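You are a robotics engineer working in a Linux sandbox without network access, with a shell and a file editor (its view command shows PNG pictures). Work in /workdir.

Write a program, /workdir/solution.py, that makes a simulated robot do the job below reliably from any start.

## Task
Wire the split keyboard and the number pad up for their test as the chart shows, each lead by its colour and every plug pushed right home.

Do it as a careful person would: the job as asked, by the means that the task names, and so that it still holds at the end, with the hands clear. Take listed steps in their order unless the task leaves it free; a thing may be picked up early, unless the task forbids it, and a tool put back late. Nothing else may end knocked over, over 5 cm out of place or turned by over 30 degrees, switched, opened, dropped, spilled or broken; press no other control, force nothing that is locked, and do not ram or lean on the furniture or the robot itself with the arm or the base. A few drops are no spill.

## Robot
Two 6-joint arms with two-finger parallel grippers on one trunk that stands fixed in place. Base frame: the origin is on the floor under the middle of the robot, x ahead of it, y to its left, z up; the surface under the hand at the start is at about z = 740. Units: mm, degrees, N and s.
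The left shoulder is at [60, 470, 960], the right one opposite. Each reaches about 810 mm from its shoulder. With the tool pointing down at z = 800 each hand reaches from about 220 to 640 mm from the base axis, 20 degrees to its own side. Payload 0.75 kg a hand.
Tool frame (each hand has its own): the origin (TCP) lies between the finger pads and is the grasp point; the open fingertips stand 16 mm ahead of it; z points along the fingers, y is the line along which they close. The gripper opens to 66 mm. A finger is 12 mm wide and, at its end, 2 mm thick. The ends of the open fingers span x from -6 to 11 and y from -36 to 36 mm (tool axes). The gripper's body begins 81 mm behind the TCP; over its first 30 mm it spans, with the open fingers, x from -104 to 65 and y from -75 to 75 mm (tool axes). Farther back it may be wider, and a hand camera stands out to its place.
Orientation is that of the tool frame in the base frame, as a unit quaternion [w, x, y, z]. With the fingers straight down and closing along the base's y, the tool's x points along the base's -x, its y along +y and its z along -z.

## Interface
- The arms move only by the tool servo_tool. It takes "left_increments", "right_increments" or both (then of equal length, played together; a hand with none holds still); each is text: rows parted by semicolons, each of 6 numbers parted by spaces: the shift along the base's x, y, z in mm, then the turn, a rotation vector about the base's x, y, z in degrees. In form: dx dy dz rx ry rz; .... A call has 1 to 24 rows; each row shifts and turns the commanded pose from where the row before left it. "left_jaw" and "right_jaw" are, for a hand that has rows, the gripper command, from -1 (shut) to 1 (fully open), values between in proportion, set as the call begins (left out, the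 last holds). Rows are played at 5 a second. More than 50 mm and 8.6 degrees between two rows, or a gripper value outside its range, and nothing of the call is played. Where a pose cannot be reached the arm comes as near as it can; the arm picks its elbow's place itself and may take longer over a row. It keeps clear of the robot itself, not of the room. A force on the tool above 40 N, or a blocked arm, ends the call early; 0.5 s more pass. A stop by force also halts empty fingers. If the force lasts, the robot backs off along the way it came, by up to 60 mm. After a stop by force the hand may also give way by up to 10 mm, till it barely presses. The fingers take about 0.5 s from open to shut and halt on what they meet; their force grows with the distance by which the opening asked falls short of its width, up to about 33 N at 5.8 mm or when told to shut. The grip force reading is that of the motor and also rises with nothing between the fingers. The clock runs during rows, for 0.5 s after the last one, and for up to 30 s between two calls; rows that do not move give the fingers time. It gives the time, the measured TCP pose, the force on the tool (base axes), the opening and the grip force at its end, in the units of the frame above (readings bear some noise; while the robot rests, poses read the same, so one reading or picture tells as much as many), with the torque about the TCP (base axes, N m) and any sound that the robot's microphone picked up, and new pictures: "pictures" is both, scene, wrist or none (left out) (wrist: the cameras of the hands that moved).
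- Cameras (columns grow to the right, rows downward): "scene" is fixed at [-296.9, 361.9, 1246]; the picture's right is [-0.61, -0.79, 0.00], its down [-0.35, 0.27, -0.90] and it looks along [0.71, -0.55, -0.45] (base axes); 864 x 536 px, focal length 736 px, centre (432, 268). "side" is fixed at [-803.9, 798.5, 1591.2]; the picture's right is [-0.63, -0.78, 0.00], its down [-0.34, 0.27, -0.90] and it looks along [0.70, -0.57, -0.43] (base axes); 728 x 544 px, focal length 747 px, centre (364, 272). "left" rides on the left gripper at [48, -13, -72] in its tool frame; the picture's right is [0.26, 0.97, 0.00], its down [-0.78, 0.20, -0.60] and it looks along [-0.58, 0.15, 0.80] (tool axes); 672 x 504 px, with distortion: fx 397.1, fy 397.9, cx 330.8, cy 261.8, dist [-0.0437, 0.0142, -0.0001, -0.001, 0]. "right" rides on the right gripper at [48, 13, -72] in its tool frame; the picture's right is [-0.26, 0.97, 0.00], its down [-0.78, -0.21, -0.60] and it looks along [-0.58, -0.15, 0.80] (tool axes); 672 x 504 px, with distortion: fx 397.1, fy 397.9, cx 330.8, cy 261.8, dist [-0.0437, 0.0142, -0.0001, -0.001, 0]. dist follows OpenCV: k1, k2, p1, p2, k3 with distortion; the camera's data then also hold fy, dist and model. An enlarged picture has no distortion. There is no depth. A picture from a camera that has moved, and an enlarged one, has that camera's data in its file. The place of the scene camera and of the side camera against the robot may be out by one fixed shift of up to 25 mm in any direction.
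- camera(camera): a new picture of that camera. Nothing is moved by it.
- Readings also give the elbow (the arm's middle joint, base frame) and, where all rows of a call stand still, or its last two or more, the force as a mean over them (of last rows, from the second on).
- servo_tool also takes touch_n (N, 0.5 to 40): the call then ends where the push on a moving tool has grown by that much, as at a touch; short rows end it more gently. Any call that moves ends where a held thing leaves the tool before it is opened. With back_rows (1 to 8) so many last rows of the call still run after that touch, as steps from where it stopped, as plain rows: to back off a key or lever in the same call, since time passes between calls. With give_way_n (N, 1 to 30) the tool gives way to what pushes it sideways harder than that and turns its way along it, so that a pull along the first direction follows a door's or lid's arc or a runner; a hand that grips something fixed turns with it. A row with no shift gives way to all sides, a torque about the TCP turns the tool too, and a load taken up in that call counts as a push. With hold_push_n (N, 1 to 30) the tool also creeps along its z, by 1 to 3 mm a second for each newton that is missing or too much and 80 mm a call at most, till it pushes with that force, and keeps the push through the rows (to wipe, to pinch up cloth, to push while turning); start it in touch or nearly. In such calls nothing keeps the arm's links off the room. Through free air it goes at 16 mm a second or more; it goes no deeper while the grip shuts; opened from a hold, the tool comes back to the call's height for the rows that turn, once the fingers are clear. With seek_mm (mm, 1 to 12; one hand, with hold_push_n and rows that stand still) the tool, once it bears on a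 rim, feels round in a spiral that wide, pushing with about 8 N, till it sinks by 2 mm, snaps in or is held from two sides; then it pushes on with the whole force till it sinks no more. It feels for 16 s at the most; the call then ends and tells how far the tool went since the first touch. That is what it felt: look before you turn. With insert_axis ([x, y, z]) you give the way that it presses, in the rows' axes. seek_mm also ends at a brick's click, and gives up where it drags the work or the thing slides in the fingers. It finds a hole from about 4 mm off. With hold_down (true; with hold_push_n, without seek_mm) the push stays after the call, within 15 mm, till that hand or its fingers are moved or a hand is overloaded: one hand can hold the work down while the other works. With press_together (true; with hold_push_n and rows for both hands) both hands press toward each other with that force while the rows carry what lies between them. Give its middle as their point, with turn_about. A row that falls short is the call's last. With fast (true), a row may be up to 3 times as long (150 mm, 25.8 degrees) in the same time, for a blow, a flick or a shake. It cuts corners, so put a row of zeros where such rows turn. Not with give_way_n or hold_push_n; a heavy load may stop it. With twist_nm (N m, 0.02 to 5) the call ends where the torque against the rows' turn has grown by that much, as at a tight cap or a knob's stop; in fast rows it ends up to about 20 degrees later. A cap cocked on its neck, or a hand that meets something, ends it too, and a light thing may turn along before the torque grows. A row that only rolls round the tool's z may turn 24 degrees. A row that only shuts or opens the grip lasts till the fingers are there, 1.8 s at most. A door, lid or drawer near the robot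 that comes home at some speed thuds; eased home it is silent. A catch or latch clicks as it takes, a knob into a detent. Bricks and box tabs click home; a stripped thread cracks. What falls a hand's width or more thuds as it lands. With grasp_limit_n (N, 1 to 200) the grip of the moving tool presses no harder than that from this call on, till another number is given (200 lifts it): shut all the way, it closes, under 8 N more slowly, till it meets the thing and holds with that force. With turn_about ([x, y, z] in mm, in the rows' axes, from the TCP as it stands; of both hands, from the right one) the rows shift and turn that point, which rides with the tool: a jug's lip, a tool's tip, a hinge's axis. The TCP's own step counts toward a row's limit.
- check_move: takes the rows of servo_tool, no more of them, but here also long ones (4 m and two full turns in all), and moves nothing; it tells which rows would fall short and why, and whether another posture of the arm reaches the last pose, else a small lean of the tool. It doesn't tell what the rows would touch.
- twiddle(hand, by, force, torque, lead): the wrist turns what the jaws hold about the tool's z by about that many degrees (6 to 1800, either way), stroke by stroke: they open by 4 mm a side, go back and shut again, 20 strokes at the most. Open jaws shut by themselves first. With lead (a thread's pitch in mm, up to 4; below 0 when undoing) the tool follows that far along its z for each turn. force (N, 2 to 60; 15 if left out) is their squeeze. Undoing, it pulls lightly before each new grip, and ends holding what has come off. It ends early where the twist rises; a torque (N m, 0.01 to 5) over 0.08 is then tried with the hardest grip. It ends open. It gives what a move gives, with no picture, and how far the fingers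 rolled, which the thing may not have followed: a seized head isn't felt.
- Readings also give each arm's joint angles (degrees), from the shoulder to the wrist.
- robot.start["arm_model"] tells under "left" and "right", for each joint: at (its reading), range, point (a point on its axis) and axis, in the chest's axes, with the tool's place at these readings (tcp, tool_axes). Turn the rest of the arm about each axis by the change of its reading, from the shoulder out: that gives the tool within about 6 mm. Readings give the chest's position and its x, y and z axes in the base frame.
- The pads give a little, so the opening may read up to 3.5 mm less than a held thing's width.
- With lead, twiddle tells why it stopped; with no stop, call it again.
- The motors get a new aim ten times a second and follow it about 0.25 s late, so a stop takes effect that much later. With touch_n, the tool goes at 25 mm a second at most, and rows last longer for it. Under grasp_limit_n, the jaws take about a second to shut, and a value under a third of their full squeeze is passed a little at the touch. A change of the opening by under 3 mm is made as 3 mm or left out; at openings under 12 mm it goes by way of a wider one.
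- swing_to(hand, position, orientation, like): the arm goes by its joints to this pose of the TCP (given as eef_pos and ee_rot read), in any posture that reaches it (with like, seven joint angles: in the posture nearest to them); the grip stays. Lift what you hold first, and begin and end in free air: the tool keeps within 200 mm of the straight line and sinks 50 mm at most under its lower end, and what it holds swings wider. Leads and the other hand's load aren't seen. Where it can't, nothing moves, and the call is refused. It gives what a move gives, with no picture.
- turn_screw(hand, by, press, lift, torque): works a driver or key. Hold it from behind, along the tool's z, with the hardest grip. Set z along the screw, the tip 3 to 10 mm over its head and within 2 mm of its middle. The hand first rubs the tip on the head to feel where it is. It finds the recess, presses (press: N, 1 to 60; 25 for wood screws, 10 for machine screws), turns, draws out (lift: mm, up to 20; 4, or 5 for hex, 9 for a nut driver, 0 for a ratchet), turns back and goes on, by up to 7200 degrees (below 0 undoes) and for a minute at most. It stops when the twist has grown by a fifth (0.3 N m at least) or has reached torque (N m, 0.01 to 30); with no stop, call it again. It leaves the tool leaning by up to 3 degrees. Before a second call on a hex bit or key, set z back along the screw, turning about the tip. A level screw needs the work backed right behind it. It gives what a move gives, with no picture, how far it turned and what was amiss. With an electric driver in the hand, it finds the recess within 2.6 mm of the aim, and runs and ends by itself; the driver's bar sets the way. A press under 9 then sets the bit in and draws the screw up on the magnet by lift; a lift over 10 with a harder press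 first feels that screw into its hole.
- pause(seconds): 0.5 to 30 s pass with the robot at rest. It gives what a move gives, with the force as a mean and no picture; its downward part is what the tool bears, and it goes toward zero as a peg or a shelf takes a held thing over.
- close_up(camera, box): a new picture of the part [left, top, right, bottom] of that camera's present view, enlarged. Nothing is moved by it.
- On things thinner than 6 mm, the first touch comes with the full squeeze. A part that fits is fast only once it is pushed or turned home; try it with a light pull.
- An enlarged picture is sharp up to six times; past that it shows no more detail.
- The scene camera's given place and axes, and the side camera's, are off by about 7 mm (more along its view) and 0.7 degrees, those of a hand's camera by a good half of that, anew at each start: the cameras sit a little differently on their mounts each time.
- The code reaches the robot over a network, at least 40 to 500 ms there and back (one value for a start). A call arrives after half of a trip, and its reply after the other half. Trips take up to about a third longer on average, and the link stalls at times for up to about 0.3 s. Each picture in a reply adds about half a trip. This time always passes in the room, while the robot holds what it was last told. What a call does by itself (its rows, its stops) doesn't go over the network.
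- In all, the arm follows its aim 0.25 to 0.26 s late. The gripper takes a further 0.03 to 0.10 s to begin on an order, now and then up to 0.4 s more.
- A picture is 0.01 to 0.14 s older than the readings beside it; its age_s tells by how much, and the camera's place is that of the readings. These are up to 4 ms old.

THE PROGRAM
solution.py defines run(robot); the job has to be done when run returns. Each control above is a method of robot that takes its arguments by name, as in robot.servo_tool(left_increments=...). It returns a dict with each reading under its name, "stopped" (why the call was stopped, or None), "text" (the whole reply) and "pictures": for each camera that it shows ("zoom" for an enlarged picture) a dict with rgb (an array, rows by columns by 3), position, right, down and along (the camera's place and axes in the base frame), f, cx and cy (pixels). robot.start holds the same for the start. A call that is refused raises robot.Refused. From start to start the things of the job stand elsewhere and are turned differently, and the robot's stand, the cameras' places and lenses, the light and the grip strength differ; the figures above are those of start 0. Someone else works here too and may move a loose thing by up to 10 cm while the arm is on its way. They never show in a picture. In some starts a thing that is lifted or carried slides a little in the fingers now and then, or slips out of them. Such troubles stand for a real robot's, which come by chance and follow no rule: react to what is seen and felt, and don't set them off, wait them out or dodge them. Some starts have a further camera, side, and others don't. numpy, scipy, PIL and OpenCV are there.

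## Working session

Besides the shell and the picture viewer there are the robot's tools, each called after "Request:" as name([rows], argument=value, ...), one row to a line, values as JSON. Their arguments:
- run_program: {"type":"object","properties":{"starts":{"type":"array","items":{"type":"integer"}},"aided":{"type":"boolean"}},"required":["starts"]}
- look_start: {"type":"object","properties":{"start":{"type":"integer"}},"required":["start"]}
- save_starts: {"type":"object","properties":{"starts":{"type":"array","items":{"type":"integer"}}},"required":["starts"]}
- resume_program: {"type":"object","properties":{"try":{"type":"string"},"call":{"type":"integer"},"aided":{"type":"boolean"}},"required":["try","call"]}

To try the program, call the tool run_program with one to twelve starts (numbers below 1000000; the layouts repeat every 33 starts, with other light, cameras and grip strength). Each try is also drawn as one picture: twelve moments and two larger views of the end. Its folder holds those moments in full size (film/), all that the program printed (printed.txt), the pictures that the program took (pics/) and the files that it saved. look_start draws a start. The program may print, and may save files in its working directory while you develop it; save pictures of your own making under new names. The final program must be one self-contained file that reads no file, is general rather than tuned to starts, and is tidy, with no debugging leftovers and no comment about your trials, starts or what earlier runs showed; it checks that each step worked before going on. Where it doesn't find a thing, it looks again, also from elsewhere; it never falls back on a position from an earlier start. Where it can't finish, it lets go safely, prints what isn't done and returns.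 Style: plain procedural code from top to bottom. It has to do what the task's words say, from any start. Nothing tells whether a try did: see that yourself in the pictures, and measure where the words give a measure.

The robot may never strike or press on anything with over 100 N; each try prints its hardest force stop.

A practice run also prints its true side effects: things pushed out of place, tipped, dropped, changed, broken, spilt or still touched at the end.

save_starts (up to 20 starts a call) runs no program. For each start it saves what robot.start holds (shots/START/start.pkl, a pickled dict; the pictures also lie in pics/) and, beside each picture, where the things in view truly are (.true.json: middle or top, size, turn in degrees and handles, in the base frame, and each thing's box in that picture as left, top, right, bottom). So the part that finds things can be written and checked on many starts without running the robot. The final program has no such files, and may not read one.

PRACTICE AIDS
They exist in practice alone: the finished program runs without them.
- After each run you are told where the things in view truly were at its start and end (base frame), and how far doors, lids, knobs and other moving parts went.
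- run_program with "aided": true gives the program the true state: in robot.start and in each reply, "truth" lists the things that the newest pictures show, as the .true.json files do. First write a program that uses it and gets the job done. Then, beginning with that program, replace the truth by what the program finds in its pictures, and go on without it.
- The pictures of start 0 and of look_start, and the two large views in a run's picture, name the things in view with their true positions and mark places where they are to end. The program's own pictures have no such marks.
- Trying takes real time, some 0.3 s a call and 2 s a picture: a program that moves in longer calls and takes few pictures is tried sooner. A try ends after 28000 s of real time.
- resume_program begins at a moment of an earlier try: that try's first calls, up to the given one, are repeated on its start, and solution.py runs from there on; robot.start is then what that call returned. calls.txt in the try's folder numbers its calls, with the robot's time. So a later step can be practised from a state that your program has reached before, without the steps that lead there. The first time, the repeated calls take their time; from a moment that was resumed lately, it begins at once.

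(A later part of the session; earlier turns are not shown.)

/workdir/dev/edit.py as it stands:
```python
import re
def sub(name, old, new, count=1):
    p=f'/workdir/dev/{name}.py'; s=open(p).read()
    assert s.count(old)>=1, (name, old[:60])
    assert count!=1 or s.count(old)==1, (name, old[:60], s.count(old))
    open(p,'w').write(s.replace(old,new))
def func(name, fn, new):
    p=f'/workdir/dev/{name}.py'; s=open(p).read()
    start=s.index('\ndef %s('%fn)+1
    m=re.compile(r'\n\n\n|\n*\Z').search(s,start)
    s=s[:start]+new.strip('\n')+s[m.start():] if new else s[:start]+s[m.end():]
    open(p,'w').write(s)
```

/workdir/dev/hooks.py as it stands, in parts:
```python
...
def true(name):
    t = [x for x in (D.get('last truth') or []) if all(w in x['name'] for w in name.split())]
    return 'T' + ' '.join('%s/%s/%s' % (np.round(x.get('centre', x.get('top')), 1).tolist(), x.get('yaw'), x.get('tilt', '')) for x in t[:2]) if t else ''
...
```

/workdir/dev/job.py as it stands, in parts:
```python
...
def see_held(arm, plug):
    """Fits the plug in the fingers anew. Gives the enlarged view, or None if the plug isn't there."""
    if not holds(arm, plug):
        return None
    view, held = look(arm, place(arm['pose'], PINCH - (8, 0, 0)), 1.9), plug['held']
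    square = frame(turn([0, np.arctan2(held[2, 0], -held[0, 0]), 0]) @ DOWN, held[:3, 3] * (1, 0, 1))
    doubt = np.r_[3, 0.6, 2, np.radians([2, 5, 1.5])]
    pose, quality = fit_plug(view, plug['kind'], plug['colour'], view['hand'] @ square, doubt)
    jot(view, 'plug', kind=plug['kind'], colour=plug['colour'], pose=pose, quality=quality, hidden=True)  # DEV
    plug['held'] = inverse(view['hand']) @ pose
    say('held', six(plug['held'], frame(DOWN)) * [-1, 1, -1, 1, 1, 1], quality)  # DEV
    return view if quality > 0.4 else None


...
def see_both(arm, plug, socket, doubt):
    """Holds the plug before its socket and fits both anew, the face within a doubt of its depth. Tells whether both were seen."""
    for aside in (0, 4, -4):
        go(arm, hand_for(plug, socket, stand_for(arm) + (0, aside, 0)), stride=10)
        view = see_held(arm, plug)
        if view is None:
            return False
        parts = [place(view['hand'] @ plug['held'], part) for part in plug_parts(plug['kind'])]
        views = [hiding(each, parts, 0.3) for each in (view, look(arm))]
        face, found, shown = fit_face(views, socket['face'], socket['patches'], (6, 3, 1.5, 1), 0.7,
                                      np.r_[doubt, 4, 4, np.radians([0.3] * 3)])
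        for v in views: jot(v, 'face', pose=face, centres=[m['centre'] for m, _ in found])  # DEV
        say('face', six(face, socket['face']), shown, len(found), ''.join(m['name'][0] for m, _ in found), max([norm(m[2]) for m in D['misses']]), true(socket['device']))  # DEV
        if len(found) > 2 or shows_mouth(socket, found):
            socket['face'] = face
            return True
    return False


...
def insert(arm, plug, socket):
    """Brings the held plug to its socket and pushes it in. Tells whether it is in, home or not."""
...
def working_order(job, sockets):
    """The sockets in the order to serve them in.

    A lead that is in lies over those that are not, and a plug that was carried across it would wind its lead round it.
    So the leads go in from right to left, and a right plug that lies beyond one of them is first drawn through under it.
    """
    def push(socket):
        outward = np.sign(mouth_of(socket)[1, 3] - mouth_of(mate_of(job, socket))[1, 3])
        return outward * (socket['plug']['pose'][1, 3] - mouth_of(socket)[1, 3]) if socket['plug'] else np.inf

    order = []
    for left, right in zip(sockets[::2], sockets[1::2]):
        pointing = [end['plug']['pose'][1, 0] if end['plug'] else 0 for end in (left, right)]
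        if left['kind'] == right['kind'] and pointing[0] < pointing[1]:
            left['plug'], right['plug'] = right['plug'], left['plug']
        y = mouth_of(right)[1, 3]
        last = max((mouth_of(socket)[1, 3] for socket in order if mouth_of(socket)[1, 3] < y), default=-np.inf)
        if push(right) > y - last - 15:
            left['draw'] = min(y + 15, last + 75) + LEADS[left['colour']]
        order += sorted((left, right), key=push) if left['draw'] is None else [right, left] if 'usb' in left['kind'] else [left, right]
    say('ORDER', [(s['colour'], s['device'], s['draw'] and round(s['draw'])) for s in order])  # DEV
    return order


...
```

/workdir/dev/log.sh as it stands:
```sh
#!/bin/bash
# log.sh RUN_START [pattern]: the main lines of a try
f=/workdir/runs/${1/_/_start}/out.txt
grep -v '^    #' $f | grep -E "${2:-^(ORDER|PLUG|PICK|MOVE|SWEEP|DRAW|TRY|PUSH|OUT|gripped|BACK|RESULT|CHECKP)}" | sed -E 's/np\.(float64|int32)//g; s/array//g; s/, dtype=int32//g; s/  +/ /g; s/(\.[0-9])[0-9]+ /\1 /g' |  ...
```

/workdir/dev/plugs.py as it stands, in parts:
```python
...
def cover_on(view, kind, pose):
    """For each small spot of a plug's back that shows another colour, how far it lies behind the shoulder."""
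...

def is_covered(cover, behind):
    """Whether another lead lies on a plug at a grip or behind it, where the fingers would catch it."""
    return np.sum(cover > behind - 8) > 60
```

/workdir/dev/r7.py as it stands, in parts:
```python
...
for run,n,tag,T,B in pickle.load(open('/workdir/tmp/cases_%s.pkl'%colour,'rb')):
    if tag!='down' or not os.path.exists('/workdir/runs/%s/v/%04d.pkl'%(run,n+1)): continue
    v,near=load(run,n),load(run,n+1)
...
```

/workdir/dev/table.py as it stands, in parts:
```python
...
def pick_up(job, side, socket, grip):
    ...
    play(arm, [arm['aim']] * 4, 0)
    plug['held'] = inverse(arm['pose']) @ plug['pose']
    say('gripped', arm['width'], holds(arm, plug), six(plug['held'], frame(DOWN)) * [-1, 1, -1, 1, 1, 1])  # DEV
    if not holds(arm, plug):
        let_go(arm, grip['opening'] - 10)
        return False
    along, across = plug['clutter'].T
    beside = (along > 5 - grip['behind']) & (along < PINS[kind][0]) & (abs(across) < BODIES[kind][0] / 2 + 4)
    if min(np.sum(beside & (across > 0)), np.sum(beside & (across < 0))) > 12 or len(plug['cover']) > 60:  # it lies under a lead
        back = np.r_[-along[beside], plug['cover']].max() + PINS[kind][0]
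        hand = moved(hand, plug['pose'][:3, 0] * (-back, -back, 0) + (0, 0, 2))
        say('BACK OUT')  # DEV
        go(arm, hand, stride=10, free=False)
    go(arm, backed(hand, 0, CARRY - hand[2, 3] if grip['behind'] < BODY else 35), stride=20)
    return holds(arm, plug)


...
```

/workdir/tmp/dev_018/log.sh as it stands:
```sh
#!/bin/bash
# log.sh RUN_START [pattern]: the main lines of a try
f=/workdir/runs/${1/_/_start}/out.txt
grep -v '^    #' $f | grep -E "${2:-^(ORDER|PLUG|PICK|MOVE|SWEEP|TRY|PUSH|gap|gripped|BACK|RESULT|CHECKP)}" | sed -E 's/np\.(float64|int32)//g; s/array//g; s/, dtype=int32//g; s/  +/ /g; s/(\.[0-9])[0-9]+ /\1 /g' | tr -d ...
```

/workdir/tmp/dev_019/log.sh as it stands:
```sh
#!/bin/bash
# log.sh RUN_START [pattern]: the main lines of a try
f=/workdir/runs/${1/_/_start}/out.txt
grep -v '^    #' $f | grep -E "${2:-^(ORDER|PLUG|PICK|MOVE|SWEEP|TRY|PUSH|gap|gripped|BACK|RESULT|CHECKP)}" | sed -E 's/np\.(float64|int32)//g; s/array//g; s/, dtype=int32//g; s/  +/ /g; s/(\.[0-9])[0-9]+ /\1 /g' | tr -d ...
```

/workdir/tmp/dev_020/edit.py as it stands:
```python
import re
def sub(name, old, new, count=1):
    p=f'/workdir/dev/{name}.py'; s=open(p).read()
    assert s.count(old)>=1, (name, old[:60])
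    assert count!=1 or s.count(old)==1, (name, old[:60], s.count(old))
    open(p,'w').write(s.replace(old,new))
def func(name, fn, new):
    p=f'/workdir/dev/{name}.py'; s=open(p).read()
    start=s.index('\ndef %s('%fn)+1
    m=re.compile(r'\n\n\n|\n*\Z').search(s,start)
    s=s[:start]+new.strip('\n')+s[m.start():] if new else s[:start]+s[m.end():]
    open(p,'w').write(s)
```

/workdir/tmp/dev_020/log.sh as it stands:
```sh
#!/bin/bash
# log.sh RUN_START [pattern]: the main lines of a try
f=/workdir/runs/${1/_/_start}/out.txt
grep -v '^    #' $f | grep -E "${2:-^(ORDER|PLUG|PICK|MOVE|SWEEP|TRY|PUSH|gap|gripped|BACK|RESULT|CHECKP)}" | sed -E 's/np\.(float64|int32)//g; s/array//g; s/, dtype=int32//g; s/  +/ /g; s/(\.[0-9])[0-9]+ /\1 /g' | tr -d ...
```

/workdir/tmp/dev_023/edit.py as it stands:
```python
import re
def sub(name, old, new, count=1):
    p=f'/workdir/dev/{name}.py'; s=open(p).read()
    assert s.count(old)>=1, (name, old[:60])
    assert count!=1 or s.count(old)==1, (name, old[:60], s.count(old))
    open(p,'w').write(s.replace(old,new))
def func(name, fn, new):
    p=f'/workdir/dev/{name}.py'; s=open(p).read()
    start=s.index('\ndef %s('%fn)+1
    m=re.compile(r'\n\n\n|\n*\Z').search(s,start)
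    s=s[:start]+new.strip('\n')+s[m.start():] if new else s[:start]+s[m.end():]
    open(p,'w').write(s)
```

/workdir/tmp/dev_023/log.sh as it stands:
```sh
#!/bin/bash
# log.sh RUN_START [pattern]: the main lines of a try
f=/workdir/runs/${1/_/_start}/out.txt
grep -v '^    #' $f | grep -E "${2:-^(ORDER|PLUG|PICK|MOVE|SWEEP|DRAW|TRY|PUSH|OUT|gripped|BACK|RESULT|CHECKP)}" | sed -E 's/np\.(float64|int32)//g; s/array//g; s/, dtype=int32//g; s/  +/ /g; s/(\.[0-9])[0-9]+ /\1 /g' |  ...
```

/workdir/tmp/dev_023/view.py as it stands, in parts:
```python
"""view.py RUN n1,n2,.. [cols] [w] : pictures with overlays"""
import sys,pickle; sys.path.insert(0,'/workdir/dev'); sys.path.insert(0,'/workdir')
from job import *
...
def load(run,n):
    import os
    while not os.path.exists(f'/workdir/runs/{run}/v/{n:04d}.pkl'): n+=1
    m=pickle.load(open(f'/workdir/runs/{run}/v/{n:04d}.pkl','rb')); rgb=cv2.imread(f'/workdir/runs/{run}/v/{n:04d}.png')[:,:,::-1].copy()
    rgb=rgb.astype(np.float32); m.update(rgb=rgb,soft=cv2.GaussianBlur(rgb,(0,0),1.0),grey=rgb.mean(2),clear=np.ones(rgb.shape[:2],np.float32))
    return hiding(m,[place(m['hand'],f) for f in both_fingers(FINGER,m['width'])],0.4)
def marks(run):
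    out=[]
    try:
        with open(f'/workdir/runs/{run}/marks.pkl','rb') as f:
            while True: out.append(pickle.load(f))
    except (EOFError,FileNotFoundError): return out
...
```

```bash
cd /workdir; cat > dev/d20.py <<'EOF'
import json,glob,numpy as np
out={}
for d in glob.glob('/workdir/shots/*'):
    k=int(d.split('/')[-1])%33
    for f in glob.glob(d+'/pics/*.true.json')+glob.glob(d+'/*.true.json'):
        j=json.load(open(f)); j=j if isinstance(j,list) else j.get('things',j)
        for t in j:
            if 'plug' in t['name']:
                c=t.get('centre',t.get('middle',t.get('top')))
                out.setdefault((k,t['name'].split()[0]),set()).add((round(c[1]/10),round(t.get('yaw',0)/5)*5))
L=[];R=[]
for (k,c),s in out.items():
    s=sorted(s)
    if s[-1][0]-s[0][0]>10: L.append(s[-1][1]); R.append(s[0][1])
print(len(L),np.percentile(L,[0,5,50,95,100]),np.percentile(np.mod(R,360),[0,5,50,95,100]))
EOF
python dev/d20.py; dev/log.sh 029_6 | head -120
```

```text
163 [-20. -15.   0.  15.  25.] [145. 165. 180. 195. 215.]
ORDER [(black, supply, None), (black, tester, None), (white, microphone, None), (white, tester, None), (yellow, tester, None), (yellow, number pad, No
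CHECKPOINT 121 black supply
OUT None 0
PLUG black power [ 372.9 -544.2 748.83] -99.6 roll 0.1 supply room 141.7 T[481.0, -208.0, 746.0]/-20.0/90 [377.0, -544.0, 746.0]/169.0/90
PICK right {17.0, 20.0, 0.0, 0.0, 11.9, 24.9, 0.0, 0.0}
gripped 10.6 True [-12.0 0.7 16.8 4.9 15.7 -1.36]
TRY power supply right 20 home True [ 9.5 0.1 -0.43]
OUT -1.2 1.20
RESULT black supply True
CHECKPOINT 158 black tester
OUT None 0
PLUG black power [ 471.2 -211.3 746.79] 66.3 roll 4.8 tester room 44.1 T[476.0, -213.0, 746.0]/-24.0/90 [506.0, -497.0, 780.0]/-90.0/90
PICK right {17.0, 20.0, 0.0, 0.0, 11.9, 24.9, 0.0, 0.0}
gripped 10.6 True [-10.8 1.1 16.1 -0.3 16.5 -0.51]
TRY power tester right 20 home True [ 9.8 -0.2 0.59]
OUT -1.5 1.20
RESULT black tester True
CHECKPOINT 198 white microphone
OUT None 0
PLUG white large jack [ 415.8 -469.5 748.58] -72.9 roll -1.4 microphone room 98.9 T[386.0, -152.0, 748.0]/4.0/90 [423.0, -480.0, 748.0]/-163.0/90
PICK right {21.0, 20.0, 0.0, 0.0, 14.8, 24.3, 1.8, 6.0}
gripped 13.6 True [-18.2 -1.7 17.8 0.1 19.3 -0.08]
BACK OUT
TRY large jack microphone right 20 home False [28.5 0.0 0.85]
OUT 2.7 1.20
PUSH AGAIN 2.7 True False
OUT 2.7 1.20
PUSH AGAIN 2.7 True False
OUT 2.7 1.20
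PUSH AGAIN 2.7 True False
OUT 2.7 1.20
RESULT white microphone False
CHECKPOINT 303 white tester
OUT None 0
PLUG white large jack [ 375.7 -150.2 749.66] 94.7 roll 0.5 tester room 139.6 T[380.0, -141.0, 748.0]/5.0/90 [513.0, -397.0, 780.0]/-90.0/90
PICK right {17.0, 20.0, 0.0, 0.0, 14.8, 27.8, 0.0, 0.0}
gripped 13.6 True [-11.8 1.5 14.5 0.9 22.1 -0.26]
OUT None 1.20
PLUG white large jack [ 399.6 -152.9 750.12] 70.1 roll 4.5 tester room 115.7 T[408.0, -145.0, 747.0]/-20.0/90 [513.0, -397.0, 780.0]/-90.0/90
PICK right {17.0, 20.0, 0.0, 0.0, 14.8, 27.8, 0.0, 0.0}
gripped 13.6 True [-15.8 -0.6 16.2 -1.4 21.3 0.51]
TRY large jack tester right 20 home True [30.5 -0.1 1.38]
OUT -0.3 1.20
RESULT white tester True
CHECKPOINT 373 yellow tester
OUT None 0
PLUG yellow wide usb [416.1 -52.0 744.79] -86.5 roll 0.2 tester room 99.2 T[421.0, -53.0, 745.0]/-177.0/90
MOVE to [ 385.8 -144.1 744.7 0. 0. -86.55] 0
PICK right {17.0, 5.0, 0.0, 0.0, 16.0, 29.0, 0.0, 0.0}
gripped 14.8 True [-15.4 -0.4 13.9 -0.4 5.7 0.06]
PLUG yellow wide usb [ 385.0 -131.8 744.31] -85.8 roll 0.2 tester room 130.3 T[390.0, -132.0, 745.0]/-176.0/90
PICK right {17.0, 20.0, 0.0, 0.0, 16.0, 29.0, 0.0, 0.0}
gripped 14.8 True [-12.2 0.2 18.2 -0.8 21.3 0.38]
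TRY wide usb tester right 20 home True [ 9.2 -0.5 0.18]
OUT -0.6 1.20
RESULT yellow tester True
CHECKPOINT 431 yellow number pad
OUT None 0
PLUG yellow narrow usb [393.7 113.3 745.15] 91.2 roll 0.9 number pad room 121.6 T[390.0, 113.0, 744.0]/2.0/90
MOVE to [368.1 14.6 745.1 0. 0. 20. ] 0
PICK left {17.0, 20.0, 0.0, 0.0, 15.0, 28.0, 0.0, 0.0}
gripped 13.9 True [-14.7 2.3 21.7 1.7 19.6 -0.06]
PLUG yellow narrow usb [350.2 16.7 746.05] 36.8 roll -0.8 number pad room 165.1 T[354.0, 15.0, 745.0]/-53.0/88
PICK right {17.0, 25.0, 0.0, 0.0, 15.0, 28.0, 0.0, 0.0}
gripped 13.9 True [-9.2 -0.3 21.0 -0.9 25.4 0.71]
TRY narrow usb number pad right 25 home True [ 6.9 -1.1 -0.64]
OUT -0.6 1.20
RESULT yellow number pad True
CHECKPOINT 499 blue tester
OUT None 0
MOVE to [295. 303.2 744.7 0. 0. 90. ] 0
PICK left {17.0, 20.0, 0.0, 0.0, 15.0, 28.0, 0.0, 0.0}
gripped 13.9 True [-7.9 -2.0 20.0 1.1 20.7 -0.11]
PLUG blue wide usb [ 331.0 -194.7 745.42] -86.9 roll 0.7 tester room 184.3 T[336.0, -195.0, 745.0]/-177.0/90
PICK right {17.0, 20.0, 0.0, 0.0, 16.0, 29.0, 0.0, 0.0}
gripped 14.8 True [-11.4 0.4 18.5 -0.1 21.4 -0.13]
TRY wide usb tester right 20 home True [ 9.5 -0.4 0.47]
OUT -0.4 1.20
RESULT blue tester True
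CHECKPOINT 560 blue left half
OUT None 0
PLUG blue narrow usb [305.6 193.9 744.64] 101.2 roll 0.5 left half room 201.0 T[302.0, 194.0, 744.0]/12.0/90
PICK left {17.0, 30.0, 0.0, 0.0, 15.0, 28.0, 0.0, 0.0}
gripped 13.9 True [-5.2 0.7 22.5 1.5 30.7 -0.56]
TRY narrow usb left half left 30 home True [6.8 3.0 0.69]
OUT 0.1 1.20
RESULT blue left half True
CHECKPOINT 610 red right half
OUT None 0
PLUG red small jack [490.8 219.2 746.8 ] 90.9 roll 2.5 right half room 15.9 T[487.0, 222.0, 745.0]/2.0/90 [498.0, -85.0, 745.0]/-178.0/90
SWEEP left 40 -1 behind 34 room 15.5 length 54.43
PLUG red small jack [435.2 215.0 746.03] 103.8 roll -0.8 right half room 71.4 T[431.0, 218.0, 745.0]/15.0/90 [464.0, -85.0, 746.0]/174.0/90
MOVE to [428.1 234.6 746.0 0. 0. 20. ] 0
PICK left {17.0, 5.0, 0.0, 0.0, 10.9, 23.9, 0.0, 0.0}
gripped 9.6 True [-14.4 0.7 12.5 0.8 6.3 0.78]
PLUG red small jack [415.3 233.1 745.95] 31.2 roll -1.8 right half room 91.4 T[413.0, 235.0, 745.0]/-58.0/90 [441.0, -28.0, 746.0]/-154.0/90
PICK left {17.0, 20.0, 0.0, 0.0, 10.9, 23.9, 0.0, 0.0}
gripped 9.6 True [-12.9 0.5 19.0 1.1 20.2 0.11]
DRAW [409.7 234.3 826.45] [410.9 415.8 829.05] 422.19
TRY small jack right half left 20 home True [14.0 0.7 0.18]
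OUT -0.7 1.20
RESULT red right half True
CHECKPOINT 680 red left half
OUT None 0
PLUG red small jack [394.6 146.1 746.22] -26.6 roll 0.2 left half room 120.7 T[491.0, 186.0, 778.0]/-90.0/91 [392.0, 147.0, 746.0]/64.0/90
PICK left {17.0, 20.0, 0.0, 0.0, 10.9, 23.9, 0.0, 0.0}
gripped 9.5 True [-11.2 -0.4 18.4 0.4 19.3 -0.56]
TRY small jack left half left 20 home True [13.5 0.3 0.99]
OUT -1.3 1.20
RESULT red left half True
CHECKPOINT 721 black supply
OUT -0.9 -0.35
RESULT black supply True
CHECKPOINT 725 black tester
OUT -1.2 -0.69
RESULT black tester True
CHECKPOINT 728 white microphone
OUT 3.0 1.20
PUSH AGAIN 3.0 True False
OUT 2.6 1.20
```

```bash
cd /workdir; awk '/CHECKPOINT 198/,/CHECKPOINT 303/' runs/029_start6/out.txt | grep -E '^(push|held|face|touch|feel|ready|TRY|true|gap|again|PUSH|carried)' | cut -c1-170 | head -70; awk '/CHECKPOINT 198/,/CHECKPOINT 303/' runs/029_start6/out.txt | grep -B1 -E '^(TRY|gap|PUSH)' | grep '#' | cut -c1-60
```

```text
again microphone OUT [-0.29  0.52 -0.24  0.02  0.06 -0.02] 17 17 
held [-22.83   1.62  24.57   0.22  18.27   3.33] 0.46
carried [-0.29  0.75 -0.53]
held [-18.61  -0.54  17.95   0.15  15.72   0.09] 0.56
face [ 0.02 -0.51 -0.46 -0.04  0.    0.02] 5 4 wwwc 0.02 
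touch [ 1.59 10.5  -0.37] [ 1.59 -1.3  -0.37] [-1.8  0.6 -2.2]
held [-18.04  -0.4   17.53  -0.06  17.89  -0.49] 0.59
face [-0.03  0.37  0.42  0.13  0.32 -0.26] 6 5 wwwwm 0.26 
ready [0.  0.  0.4] [-2.2   0.49  0.16]
feel 0 [-0.49 -1.24 -0.29] [-7.9 -1.6  2.2]
feel 1 [2.48 0.06 1.7 ] [-6.8 -0.9 -3. ]
push 5 (0, 0, 0) [8.46 0.02 2.54] False [-15.2  -1.3   5.3] 
push 5 (0, 0, 0) [14.74  0.07  1.16] False [-11.7   0.1   2.2] 
push 5 (0, 0, 0) [17.58  0.15 -0.01] False [-16.7  -1.9   6. ] 
push 5 (0, 0, 0) [18.72  0.04 -1.89] False [-20.3  -1.2   5.4] 
push 12 (0, 0, 0) [19.22 -0.06 -1.5 ] False [-1.9  3.1 -5.4] 
push 19 (0, 0, 0) [22.67  0.26  0.98] False [-12.4   0.9  -9.5] 
push 19 (0, 0, 0) [24.49  0.02  0.85] False [-25.3  -2.   -1.3] 
push 26 (0, 0, 0) [26.05  0.03  0.53] False [-30.7  -0.3  -2.8] 
push 26 (0, 0, 2) [26.33 -0.14  0.75] False [-21.1   0.3 -12.8] 
push 26 (0, 0, -2) [28.19 -0.31  0.88] False [-29.4  -0.2   6.1] 
push 26 (0, 2, 0) [28.35  0.07  0.97] False [-35.1  -2.5   1.5] 
push 26 (0, -2, 0) [28.51  0.04  0.85] False [-35.6  -0.8   1. ] 
TRY large jack microphone right 20 home False [28.51  0.04  0.85]
true  T[381.0, -140.0, 748.0]/3.0/90 [514.0, -397.0, 780.0]/-89.0/89
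again microphone OUT [-1.46  0.45  0.7  -0.08 -0.35  0.23] 12 17 
gap large jack [-3.53  0.04  1.01  0.08  0.72 -0.35] 0.56 [(0.55, array([-3.3,  0. ,  0.9])), (0.56, array([-3.5,  0. ,  0.9])), (0.56, array([-3.5,  0. ,  1. ]))]
held [-13.64  -0.03  15.89  -1.34  17.36   0.81] 0.70
push 5 (0, 0, 0) [27.62  0.05 -0.73] False [-16.1  -1.2   2.4] 
push 12 (0, 0, 0) [27.66  0.1  -0.64] False [-4.5  0.5 -3.8] 
push 19 (0, 0, 0) [27.75 -0.03 -0.64] False [-22.9   0.7  -5.2] 
push 26 (0, 0, 0) [28.05 -0.12 -0.54] False [-27.   -1.3  -7. ] 
push 26 (0, 0, 2) [28.05 -0.03 -0.44] False [-26.2   0.4 -12. ] 
push 26 (0, 0, -2) [28.68  0.06 -1.05] False [-30.1  -2.2   1.9] 
push 26 (0, 2, 0) [29.07  0.14 -0.86] False [-31.9  -3.2  -4.7] 
push 26 (0, -2, 0) [29.15  0.08 -0.84] False [-29.3  -0.4  -8. ] 
PUSH AGAIN 2.73 True False
again microphone OUT [ 0.06  0.13  0.04 -0.    0.02  0.01] 12 17 
gap large jack [-3.53  0.06  0.99  0.2   1.23 -0.53] 0.59 [(0.57, array([-3.2,  0. ,  0.7])), (0.57, array([-3.3,  0. ,  0.8])), (0.58, array([-3.4,  0. ,  0.9]))]
held [-14.66  -0.39  15.76  -1.    17.    -0.47] 0.67
push 5 (0, 0, 0) [27.54 -0.22 -0.55] False [-15.   -0.3   1.5] 
push 12 (0, 0, 0) [27.59 -0.31 -1.11] False [-15.5  -0.7   0.6] 
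push 19 (0, 0, 0) [27.76 -0.46 -0.89] False [-9.6  1.3 -6. ] 
push 26 (0, 0, 0) [27.92 -0.51 -0.92] False [-17.4   2.5  -6.6] 
push 26 (0, 0, 2) [27.94 -0.12 -0.71] False [-24.2  -0.3 -12.3] 
push 26 (0, 0, -2) [28.87 -0.52 -0.93] False [-25.4  -0.9   3.4] 
push 26 (0, 2, 0) [28.97 -0.55 -0.71] False [-32.3  -3.9  -4.8] 
push 26 (0, -2, 0) [29.05 -0.38 -0.73] False [-21.    2.6  -7.6] 
PUSH AGAIN 2.74 True False
again microphone OUT [-0.19  0.04  0.09  0.    0.01  0.03] 12 17 
gap large jack [-3.54  0.02  1.04  0.22  1.27 -0.46] 0.59 [(0.59, array([-3.2, -0. ,  0.8])), (0.59, array([-3.3, -0. ,  0.9])), (0.59, array([-3.4,  0. ,  1. ]))]
held [-14.45  -0.04  17.58  -1.37  18.01   0.47] 0.71
push 5 (0, 0, 0) [27.69  0.   -1.22] False [-15.7  -1.5   4.2] 
push 12 (0, 0, 0) [27.62 -0.   -1.  ] False [-6.7  0.3 -6.2] 
push 19 (0, 0, 0) [27.7   0.03 -1.02] False [-14.4   0.3  -6.6] 
push 26 (0, 0, 0) [27.93 -0.08 -0.83] False [-19.3   1.6  -7.6] 
push 26 (0, 0, 2) [28.03 -0.15 -0.72] False [-26.5  -1.7 -12.1] 
push 26 (0, 0, -2) [28.96 -0.45 -0.83] False [-34.7  -2.2   6.6] 
push 26 (0, 2, 0) [29.13 -0.27 -0.83] False [-35.7  -3.6  -1.2] 
push 26 (0, -2, 0) [29.29 -0.28 -0.72] False [-26.2  -0.5  -5.3] 
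PUSH AGAIN 2.71 True False
again microphone OUT [ 0.11 -0.28 -0.28 -0.01  0.01 -0.03] 12 17 
gap large jack [-3.69  0.09  1.19  0.2   1.59 -0.56] 0.60 [(0.58, array([-3.3,  0. ,  0.9])), (0.59, array([-3.4,  0.1,  1. ])), (0.59, array([-3.5,  0.1,  1.1]))]
```

```bash
cd /workdir; ls runs/029_start6/v | sed -n 's/.png//p' | awk '$1>195 && $1<265' | tr '\n' ' '; python dev/view.py 029_6:203,204,206,213,216,217,221,239,240 3 520
```

```text
0197 0198 0200 0201 0203 0204 0206 0213 0216 0217 0221 0222 0240 0245 0246 0252 
```

View /workdir/tmp/m.png

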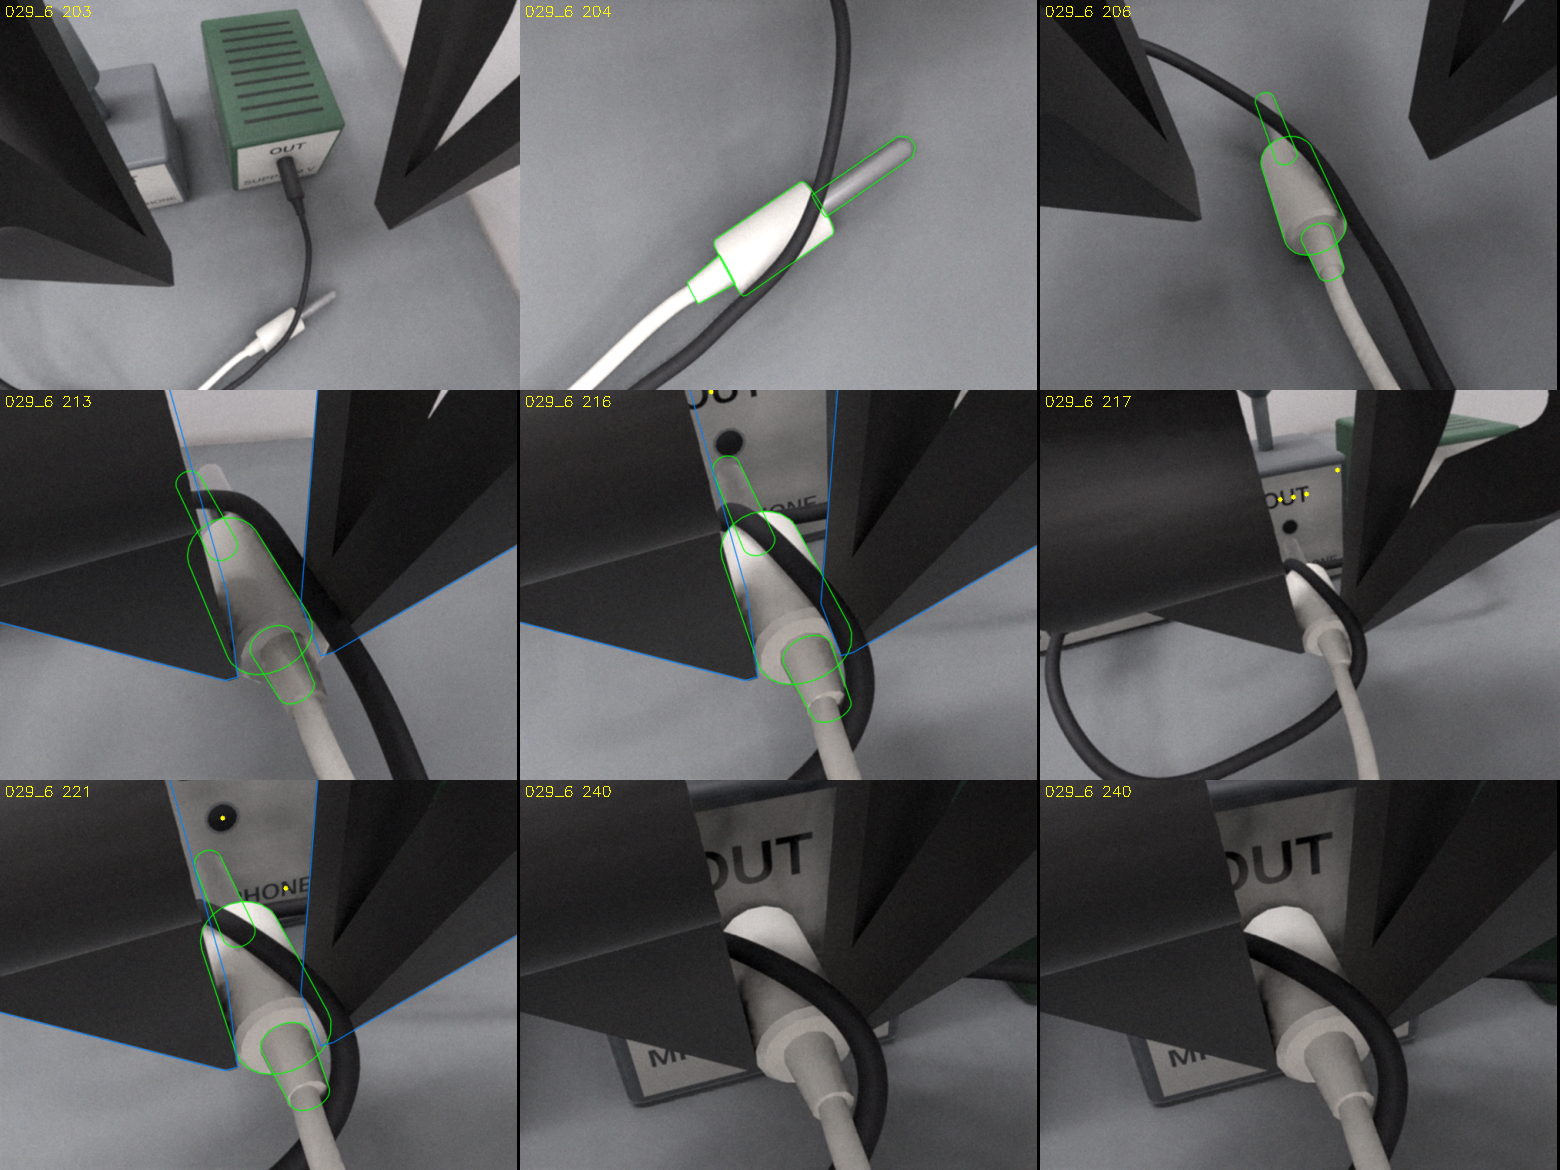

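```bash
cd /workdir; cat > dev/r9.py <<'EOF'
import sys,glob,os; sys.path.insert(0,'/workdir/dev')
from view import *
rows=[]
for d in sorted(glob.glob('/workdir/runs/02[2-9]_*')):
    run=os.path.basename(d)
    for n,tag,m in marks(run):
        if tag=='plug' and m.get('hidden') and m['quality']>0.4 and os.path.exists(d+'/v/%04d.pkl'%n):
            v=load(run,n); c=cover_on(v,m['kind'],m['pose'])
            rows.append((len(c),np.sum(c>9),run,n,m['colour']))
a=np.array([r[0] for r in rows]); print(len(a),np.percentile(a,[50,90,95,98,99]))
print(' '.join('%s:%d %s %d/%d |'%(r[2].replace('start',''),r[3],r[4][:3],r[0],r[1]) for r in sorted(rows)[::-1][:50]))
EOF
python dev/r9.py
```

```text
740 [  0.     1.     1.   275.66 290.61]
029_6:221 whi 325/224 | 029_6:216 whi 307/206 | 029_6:904 whi 299/217 | 029_6:757 whi 298/232 | 029_6:737 whi 297/238 | 029_6:864 whi 296/212 | 029_6:793 whi 293/212 | 029_6:992 whi 291/206 | 029_6:1012 whi 290/221 | 029_6:884 whi 290/209 | 029_6:270 whi 289/233 | 029_6:775 whi 287/200 | 029_6:252 whi 286/209 | 029_6:289 whi 279/225 | 029_6:845 whi 278/202 | 029_6:972 whi 275/203 | 029_6:954 whi 274/204 | 023_6:229 whi 236/166 | 029_2:1249 blu 96/0 | 029_2:1089 blu 94/0 | 029_2:979 red 94/0 | 029_2:1372 red 26/0 | 029_2:733 red 22/0 | 029_2:1312 red 21/0 | 022_16:863 red 10/7 | 022_16:745 red 2/2 | 029_17:408 whi 2/0 | 023_26:385 whi 2/0 | 022_3:239 whi 2/0 | 022_19:367 whi 2/0 | 022_16:748 red 1/1 | 029_8:329 whi 1/0 | 029_8:183 bla 1/0 | 029_8:142 bla 1/0 | 029_6:135 bla 1/0 | 029_4:892 bla 1/0 | 029_29:265 whi 1/0 | 029_29:134 bla 1/0 | 029_2:365 whi 1/0 | 029_17:413 whi 1/0 | 029_17:405 whi 1/0 | 029_14:919 whi 1/0 | 029_14:511 whi 1/0 | 029_12:661 red 1/0 | 029_12:360 whi 1/0 | 029_12:227 bla 1/0 | 029_12:184 bla 1/0 | 023_6:704 red 1/0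 | 023_32:405 whi 1/0 | 023_32:400 whi 1/0 |
```

```bash
cd /workdir/dev; cat > /tmp/e3.py <<'EOF'
from edit import *
sub('job', """    plug['held'] = inverse(view['hand']) @ pose
""", """    plug.update(held=inverse(view['hand']) @ pose, cover=cover_on(view, plug['kind'], pose))
""")
sub('job', """        if view is None:
            return False
        parts""", """        if view is None or is_covered(plug['cover']):
            return False
        parts""")
sub('job', """    view = see_held(arm, plug)
    if view is None or is_covered(cover_on(view, plug['kind'], view['hand'] @ plug['held']), plug['grip']['behind']):
""", """    if see_held(arm, plug) is None or is_covered(plug['cover']):
""")
sub('plugs', '''def is_covered(cover, behind):
    """Whether another lead lies on a plug at a grip or behind it, where the fingers would catch it."""''',
'''def is_covered(cover, behind=0):
    """Whether another lead lies on a plug; with a grip this far behind its shoulder, so that the fingers would catch it."""''')
sub('table', "or len(plug['cover']) > 60:", "or is_covered(plug['cover']):")
sub('job', "if push(right) > y - last - 15:", "if push(right) > y - last - 2 * PINS[right['kind']][0]:")
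EOF
PYTHONPATH=. python /tmp/e3.py; cd ..; dev/log.sh 029_2 | awk '/CHECKPOINT .* blue tester/{c++} c>=1' | cut -c1-130 | head -90
```

```text
CHECKPOINT 470 blue tester
OUT None 0
MOVE to [325. 304.5 741.0 0. 0. 90. ] 0
PICK left {17.0, 20.0, 0.0, 0.0, 15.0, 28.0, 0.0, 0.0}
gripped 13.8 True [-10.4 -2.7 18.9 -1.6 18.7 0.13]
PLUG blue wide usb [ 318.9 -187.5 743. ] -94.7 roll -2.0 tester room 148.3 T[320.0, -187.0, 745.0]/175.0/90
PICK right {17.0, 20.0, 0.0, 0.0, 16.0, 29.0, 0.0, 0.0}
gripped 14.8 True [-12.7 -2.3 18.7 -1.4 20.6 -0.28]
TRY wide usb tester right 20 home True [ 9.2 -0.4 0.14]
OUT -0.4 1.20
RESULT blue tester True
CHECKPOINT 533 blue left half
OUT None 0
PLUG blue narrow usb [328.5 213.8 742.08] 86.3 roll -7.0 left half room 135.7 T[323.0, 213.0, 744.0]/-1.0/90
PICK left {17.0, 30.0, 0.0, 0.0, 15.0, 28.0, 0.0, 0.0}
gripped 14.0 True [-8.4 -1.3 21.8 -1.2 29.3 -0.23]
TRY narrow usb left half left 30 home False [-0.6 -0.7 -0.07]
TRY narrow usb left half left 30 home True [ 5.7 2.1 -0.24]
OUT -0.1 1.20
RESULT blue left half True
CHECKPOINT 628 red right half
OUT None 0
PLUG red small jack [405.9 274.4 743.42] 98.7 roll -0.9 right half room 61.4 T[400.0, 276.0, 745.0]/11.0/90 [461.0, -25.0, 745.0]/
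MOVE to [325. 264.3 743.4 0. 0. 90. ] 0
PICK left {17.0, 5.0, 0.0, 0.0, 10.9, 23.9, 0.0, 0.0}
gripped 9.5 True [-12.5 -1.3 12.7 0.2 5.1 0.05]
PLUG red small jack [331.9 252.8 743.48] 91.5 roll -1.4 right half room 132.3 T[326.0, 255.0, 745.0]/4.0/90 [455.0, -15.0, 745.0]/
PICK left {17.0, 20.0, 0.0, 0.0, 10.9, 23.9, 0.0, 0.0}
gripped 9.5 True [-10.8 -2.3 17.7 0.8 20.5 -0.8 ]
DRAW [326.8 244.4 826.85] [325.6 399.8 826.9 ] 407.87
TRY small jack right half left 20 home True [13.4 2.9 -0.48]
OUT 1.9 1.20
PUSH AGAIN 1.9 True False
OUT 1.9 1.20
PUSH AGAIN 1.9 True False
OUT 1.6 1.20
PUSH AGAIN 1.6 True False
OUT 2.0 1.20
RESULT red right half False
CHECKPOINT 748 red left half
OUT None 0
PLUG red small jack [390.6 114.8 742.14] -78.3 roll -0.1 left half room 76.6 T[458.0, 183.0, 780.0]/-90.0/90 [386.0, 116.0, 746.0]
MOVE to [364.9 100.4 742.1 0. 0. -45. ] 0
PICK left {9.0, 5.0, 0.0, 0.0, 10.9, 23.9, 0.0, 0.0}
gripped 9.5 True [-4.0 -3.3 15.1 3.3 6.0 -0.07]
PLUG red small jack [360.0 117.7 742.97] -46.9 roll 1.0 left half room 107.2 T[458.0, 183.0, 780.0]/-90.0/90 [356.0, 119.0, 745.0]
PICK left {17.0, 20.0, 0.0, 0.0, 10.9, 23.9, 0.0, 0.0}
gripped 9.5 True [-11.3 -0.0 17.9 -0.1 19. -0.24]
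TRY small jack left half left 20 home True [18.1 5.9 -0.65]
OUT -2.6 1.20
RESULT red left half True
CHECKPOINT 807 black supply
OUT -0.0 -0.49
PUSH AGAIN -0.0 True False
OUT -1.4 1.20
RESULT black supply True
CHECKPOINT 831 black tester
OUT -1.5 -0.51
RESULT black tester True
CHECKPOINT 834 white tester
OUT -0.4 0.41
RESULT white tester True
CHECKPOINT 837 white microphone
OUT -0.4 0.47
RESULT white microphone True
CHECKPOINT 840 yellow tester
OUT -0.3 0.60
RESULT yellow tester True
CHECKPOINT 843 yellow number pad
OUT -0.3 0.54
RESULT yellow number pad True
CHECKPOINT 846 blue tester
OUT -0.3 0.47
RESULT blue tester True
CHECKPOINT 849 blue left half
OUT 2.0 0.80
PUSH AGAIN 2.0 True False
OUT 1.6 1.20
PUSH AGAIN 1.6 True False
OUT 1.8 1.20
PUSH AGAIN 1.8 True False
OUT 1.7 1.20
PUSH AGAIN 1.7 True False
OUT 1.7 1.20
RESULT blue left half False
CHECKPOINT 931 red right half
OUT 2.3 1.20
PUSH AGAIN 2.3 True False
OUT 1.6 1.20
PUSH AGAIN 1.6 True False
```

```bash
cd /workdir; awk '/CHECKPOINT 533/,/CHECKPOINT 870/' runs/029_start2/out.txt | grep -E '^(again|gap|CHECK|TRY)' | sed -E 's/array//g; s/  +/ /g' | cut -c1-200 | grep -vE 'tester|supply|microphone|number pad|gap (power|large|wide)' | head -40;  grep -E '^(socket|pushed)' runs/029_start2/out.txt | cut -c1-200 | head -6; ls runs/029_start2/v | sed -n 's/.png//p' | awk '$1>620 && $1<870' | tr '\n' ' '
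```

```text
CHECKPOINT 533 blue left half
again left half USB [-0.08 0.36 -0.21 -0.15 0.07 -0.23] 8 8 T[520.0, 76.0, 786.0]/93.0/0
TRY narrow usb left half left 30 home False [-0.61 -0.79 -0.07]
TRY narrow usb left half left 30 home True [ 5.78 2.15 -0.24]
again left half USB [ 0.25 0.32 2.25 0.08 0.11 -0.16] 7 8 T[520.0, 76.0, 786.0]/93.0/0
gap narrow usb [ 1.6 0.38 -1.25 0.37 -1.84 0.51] 0.85 [(0.84, ([ 0.9, 0.3, -0.7])), (0.85, ([ 1.4, 0.4, -1.1])), (0.85, ([ 1.6, 0.4, -1.3]))]
CHECKPOINT 628 red right half
again right half LINK [10.26 -1.99 5.1 0.44 0. -3.78] 4 4 T[523.0, 218.0, 786.0]/90.0/0
TRY small jack right half left 20 home True [13.49 2.91 -0.48]
again right half LINK [ 4.33 2.53 -0.26 -0.7 0.16 -0.83] 3 4 T[523.0, 218.0, 786.0]/90.0/0
gap small jack [-1.63 0.09 -0.4 -0.03 -1.23 0.75] 0.81 [(0.8, ([-1.8, 0.1, -0.2])), (0.81, ([-1.7, 0.1, -0.3])), (0.81, ([-1.6, 0.1, -0.4]))]
again right half LINK [-0.43 1.18 -0.28 0.75 -0.53 0.73] 4 5 T[522.0, 218.0, 786.0]/90.0/0
gap small jack [-1.76 -0.02 -0.25 -0.06 -1.19 -0.2 ] 0.80 [(0.8, ([-1.9, -0. , -0.1])), (0.8, ([-1.8, -0. , -0.2])), (0.8, ([-1.8, -0. , -0.2]))]
again right half LINK [ 0.17 -0.56 0.06 0.02 0.02 0.48] 4 5 T[523.0, 218.0, 786.0]/90.0/0
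gap small jack [-1.55 -0.02 -0.17 0.56 -0.58 -0.31] 0.81 [(0.8, ([-1.7, -0. , -0. ])), (0.8, ([-1.6, -0. , -0.1])), (0.8, ([-1.6, -0. , -0.1]))]
again right half LINK [-0.27 -0.42 0.06 -0.01 0.02 0.08] 4 5 T[523.0, 218.0, 786.0]/90.0/0
gap small jack [-2. -0.07 -0.01 0.03 -1.03 -0.14] 0.80 [(0.8, ([-2. , -0.1, -0. ])), (0.8, ([-1.9, -0.1, -0.1])), (0.8, ([-1.9, -0.1, -0.2]))]
CHECKPOINT 748 red left half
again left half LINK [ 1.43 -0.75 1.21 -0.85 -0.17 -0.77] 7 8 T[520.0, 76.0, 786.0]/93.0/0
TRY small jack left half left 20 home True [18.19 5.96 -0.65]
again left half LINK [ 5.85 6.33 0.41 0.03 -0.11 -2.92] 6 8 T[523.0, 78.0, 786.0]/90.0/0
gap small jack [ 2.18 -0.16 0.58 -0.21 -2.08 1.62] 0.81 [(0.81, ([ 2.2, -0.2, 0.5])), (0.81, ([ 2.2, -0.2, 0.6])), (0.69, ([ 2. , -0.1, -0.1]))]
gap narrow usb [ 0.58 -0.4 -0.29 -1.75 -0.87 -0.14] 0.86 [(0.85, ([ 0.5, -0.4, -0.2])), (0.86, ([ 0.6, -0.4, -0.3])), (0.74, ([-0.4, -0.6, -2.7]))]
CHECKPOINT 849 blue left half
again left half USB [ 2.81 4.34 0.34 0.07 0.1 -3.14] 6 8 T[523.0, 78.0, 786.0]/90.0/0
gap narrow usb [-0.96 0.19 -0.93 -0.12 -3.07 0.97] 0.82 [(0.81, ([-1.6, 0.1, -0.5])), (0.82, ([-1.1, 0.2, -0.8])), (0.82, ([-1. , 0.2, -0.9]))]
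again left half USB [ 0.17 0.01 -0.35 0.08 -0.15 0.08] 6 8 T[523.0, 78.0, 786.0]/90.0/0
gap narrow usb [ 0.73 0.59 -2.09 1.17 -2.42 1.22] 0.79 [(0.76, ([-0.5, 0.4, -1.1])), (0.78, ([ 0.3, 0.5, -1.8])), (0.79, ([ 0.7, 0.6, -2.1]))]
again left half USB [-0.13 0.26 -0.09 -0.12 -0.01 -0.11] 6 8 T[523.0, 78.0, 786.0]/90.0/0
gap narrow usb [ 0.34 0.5 -1.9 1.9 -2.29 0.88] 0.77 [(0.74, ([-0.7, 0.3, -1.1])), (0.77, ([ 0.3, 0.5, -1.9])), (0.77, ([ 0.5, 0.5, -2.1]))]
again left half USB [ 0.11 -0.21 0.42 0.03 0.15 -0.02] 6 8 T[523.0, 78.0, 786.0]/90.0/0
gap narrow usb [ 0.66 0.67 -2.08 1.46 -2.48 1.68] 0.76 [(0.74, ([-1. , 0.2, -0.8])), (0.76, ([ 0.1, 0.5, -1.6])), (0.76, ([ 0.7, 0.7, -2.1]))]
again left half USB [ 0.04 -0.06 -0.15 0. -0.17 0.05] 6 8 T[523.0, 78.0, 786.0]/90.0/0
gap narrow usb [ 0.32 0.53 -1.8 1.31 -2.04 1.19] 0.82 [(0.79, ([-0.6, 0.4, -1.1])), (0.81, ([ 0. , 0.5, -1.6])), (0.82, ([ 0.3, 0.5, -1.8]))]
CHECKPOINT 931 red right half
again right half LINK [ 0.41 -0.29 0.11 -0.71 0.5 -1.18] 3 4 T[523.0, 218.0, 786.0]/90.0/0
gap small jack [-2.28 -0.07 -0.07 0.11 -1.4 1.05] 0.81 [(0.81, ([-2.3, -0.1, -0.1])), (0.8, ([-2.2, -0.1, -0.2])), (0.8, ([-2.1, -0.1, -0.2]))]
again right half LINK [-0.03 0.27 -0.1 0.74 -0.53 1.16] 4 5 T[523.0, 218.0, 786.0]/90.0/0
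gap small jack [-1.5 -0.02 -0.19 0.1 -1.28 -0.16] 0.80 [(0.8, ([-1.7, -0. , -0. ])), (0.8, ([-1.6, -0. , -0.1])), (0.8, ([-1.5, -0. , -0.2]))]
again right half LINK [ 0.08 0.56 -0.1 -0. -0.01 0.02] 4 5 T[523.0, 218.0, 786.0]/90.0/0
pushed right half 12.82 [12.82 -0.32 -0.45]
socket right half LINK left 20 0 [463.95 209.18 779.33   0.39  -0.25   0.24] 5 w0.2 m0.0 s0.0 s0.2 T[523.0, 218.0, 786.0]/90.0/0
pushed left half 1.87 [ 1.87 -1.55 -0.33]
socket left half LINK left 20 0 [466.17  64.12 781.87   0.13  -0.28  -0.33] 8 w0.2 w0.1 m0.0 m0.0 s0.2 s0.4 T[520.0, 76.0, 786.0]/93.0/0
socket left half USB left 30 0 [466.96  59.87 786.49   0.13  -0.13  -0.04] 8 w0.3 w0.2 m0.0 m0.0 s0.3 s0.5 T[520.0, 76.0, 786.0]/93.0/0
pushed number pad 1.31 [ 1.31  0.83 -2.3 ]
0627 0628 0630 0631 0633 0634 0636 0652 0653 0655 0662 0665 0666 0670 0671 0688 0689 0694 0707 0708 0713 0726 0727 0733 0747 0748 0750 0751 0753 0755 0756 0758 0773 0774 0776 0783 0786 0787 0791 0792 0806 0807 0810 0811 0817 0830 0831 0833 0834 0836 0837 0839 0840 0842 0843 0845 0846 0848 0849 0852 0853 0859 
```

```bash
cd /workdir; ls runs/029_start2; python dev/view.py 029_2:630,631,688,689,627,852,853,810,811 3 520; grep -h -A40 -i "at its end\|end" runs/029_start2/*.txt | grep -iE 'red|blue|keyboard' | tail -12 | cut -c1-200
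```

```text
calls.txt
cp_0118_black_supply.pkl
cp_0191_black_tester.pkl
cp_0260_white_tester.pkl
cp_0321_white_microphone.pkl
cp_0382_yellow_tester.pkl
cp_0423_yellow_number_pad.pkl
cp_0470_blue_tester.pkl
cp_0533_blue_left_half.pkl
cp_0628_red_right_half.pkl
cp_0748_red_left_half.pkl
cp_0807_black_supply.pkl
cp_0831_black_tester.pkl
cp_0834_white_tester.pkl
cp_0837_white_microphone.pkl
cp_0840_yellow_tester.pkl
cp_0843_yellow_number_pad.pkl
cp_0846_blue_tester.pkl
cp_0849_blue_left_half.pkl
cp_0931_red_right_half.pkl
cp_1014_red_left_half.pkl
cp_1017_black_supply.pkl
cp_1021_black_tester.pkl
cp_1024_white_tester.pkl
cp_1027_white_microphone.pkl
cp_1030_yellow_tester.pkl
cp_1033_yellow_number_pad.pkl
cp_1036_blue_tester.pkl
cp_1039_blue_left_half.pkl
cp_1123_red_right_half.pkl
cp_1197_red_left_half.pkl
cp_1200_black_supply.pkl
cp_1204_black_tester.pkl
cp_1207_white_tester.pkl
cp_1210_white_microphone.pkl
cp_1213_yellow_tester.pkl
cp_1216_yellow_number_pad.pkl
cp_1219_blue_tester.pkl
cp_1222_blue_left_half.pkl
cp_1303_red_right_half.pkl
cp_1387_red_left_half.pkl
film
film.png
marks.pkl
moves.pkl
out.txt
pics
printed.txt
solution.py
v
```

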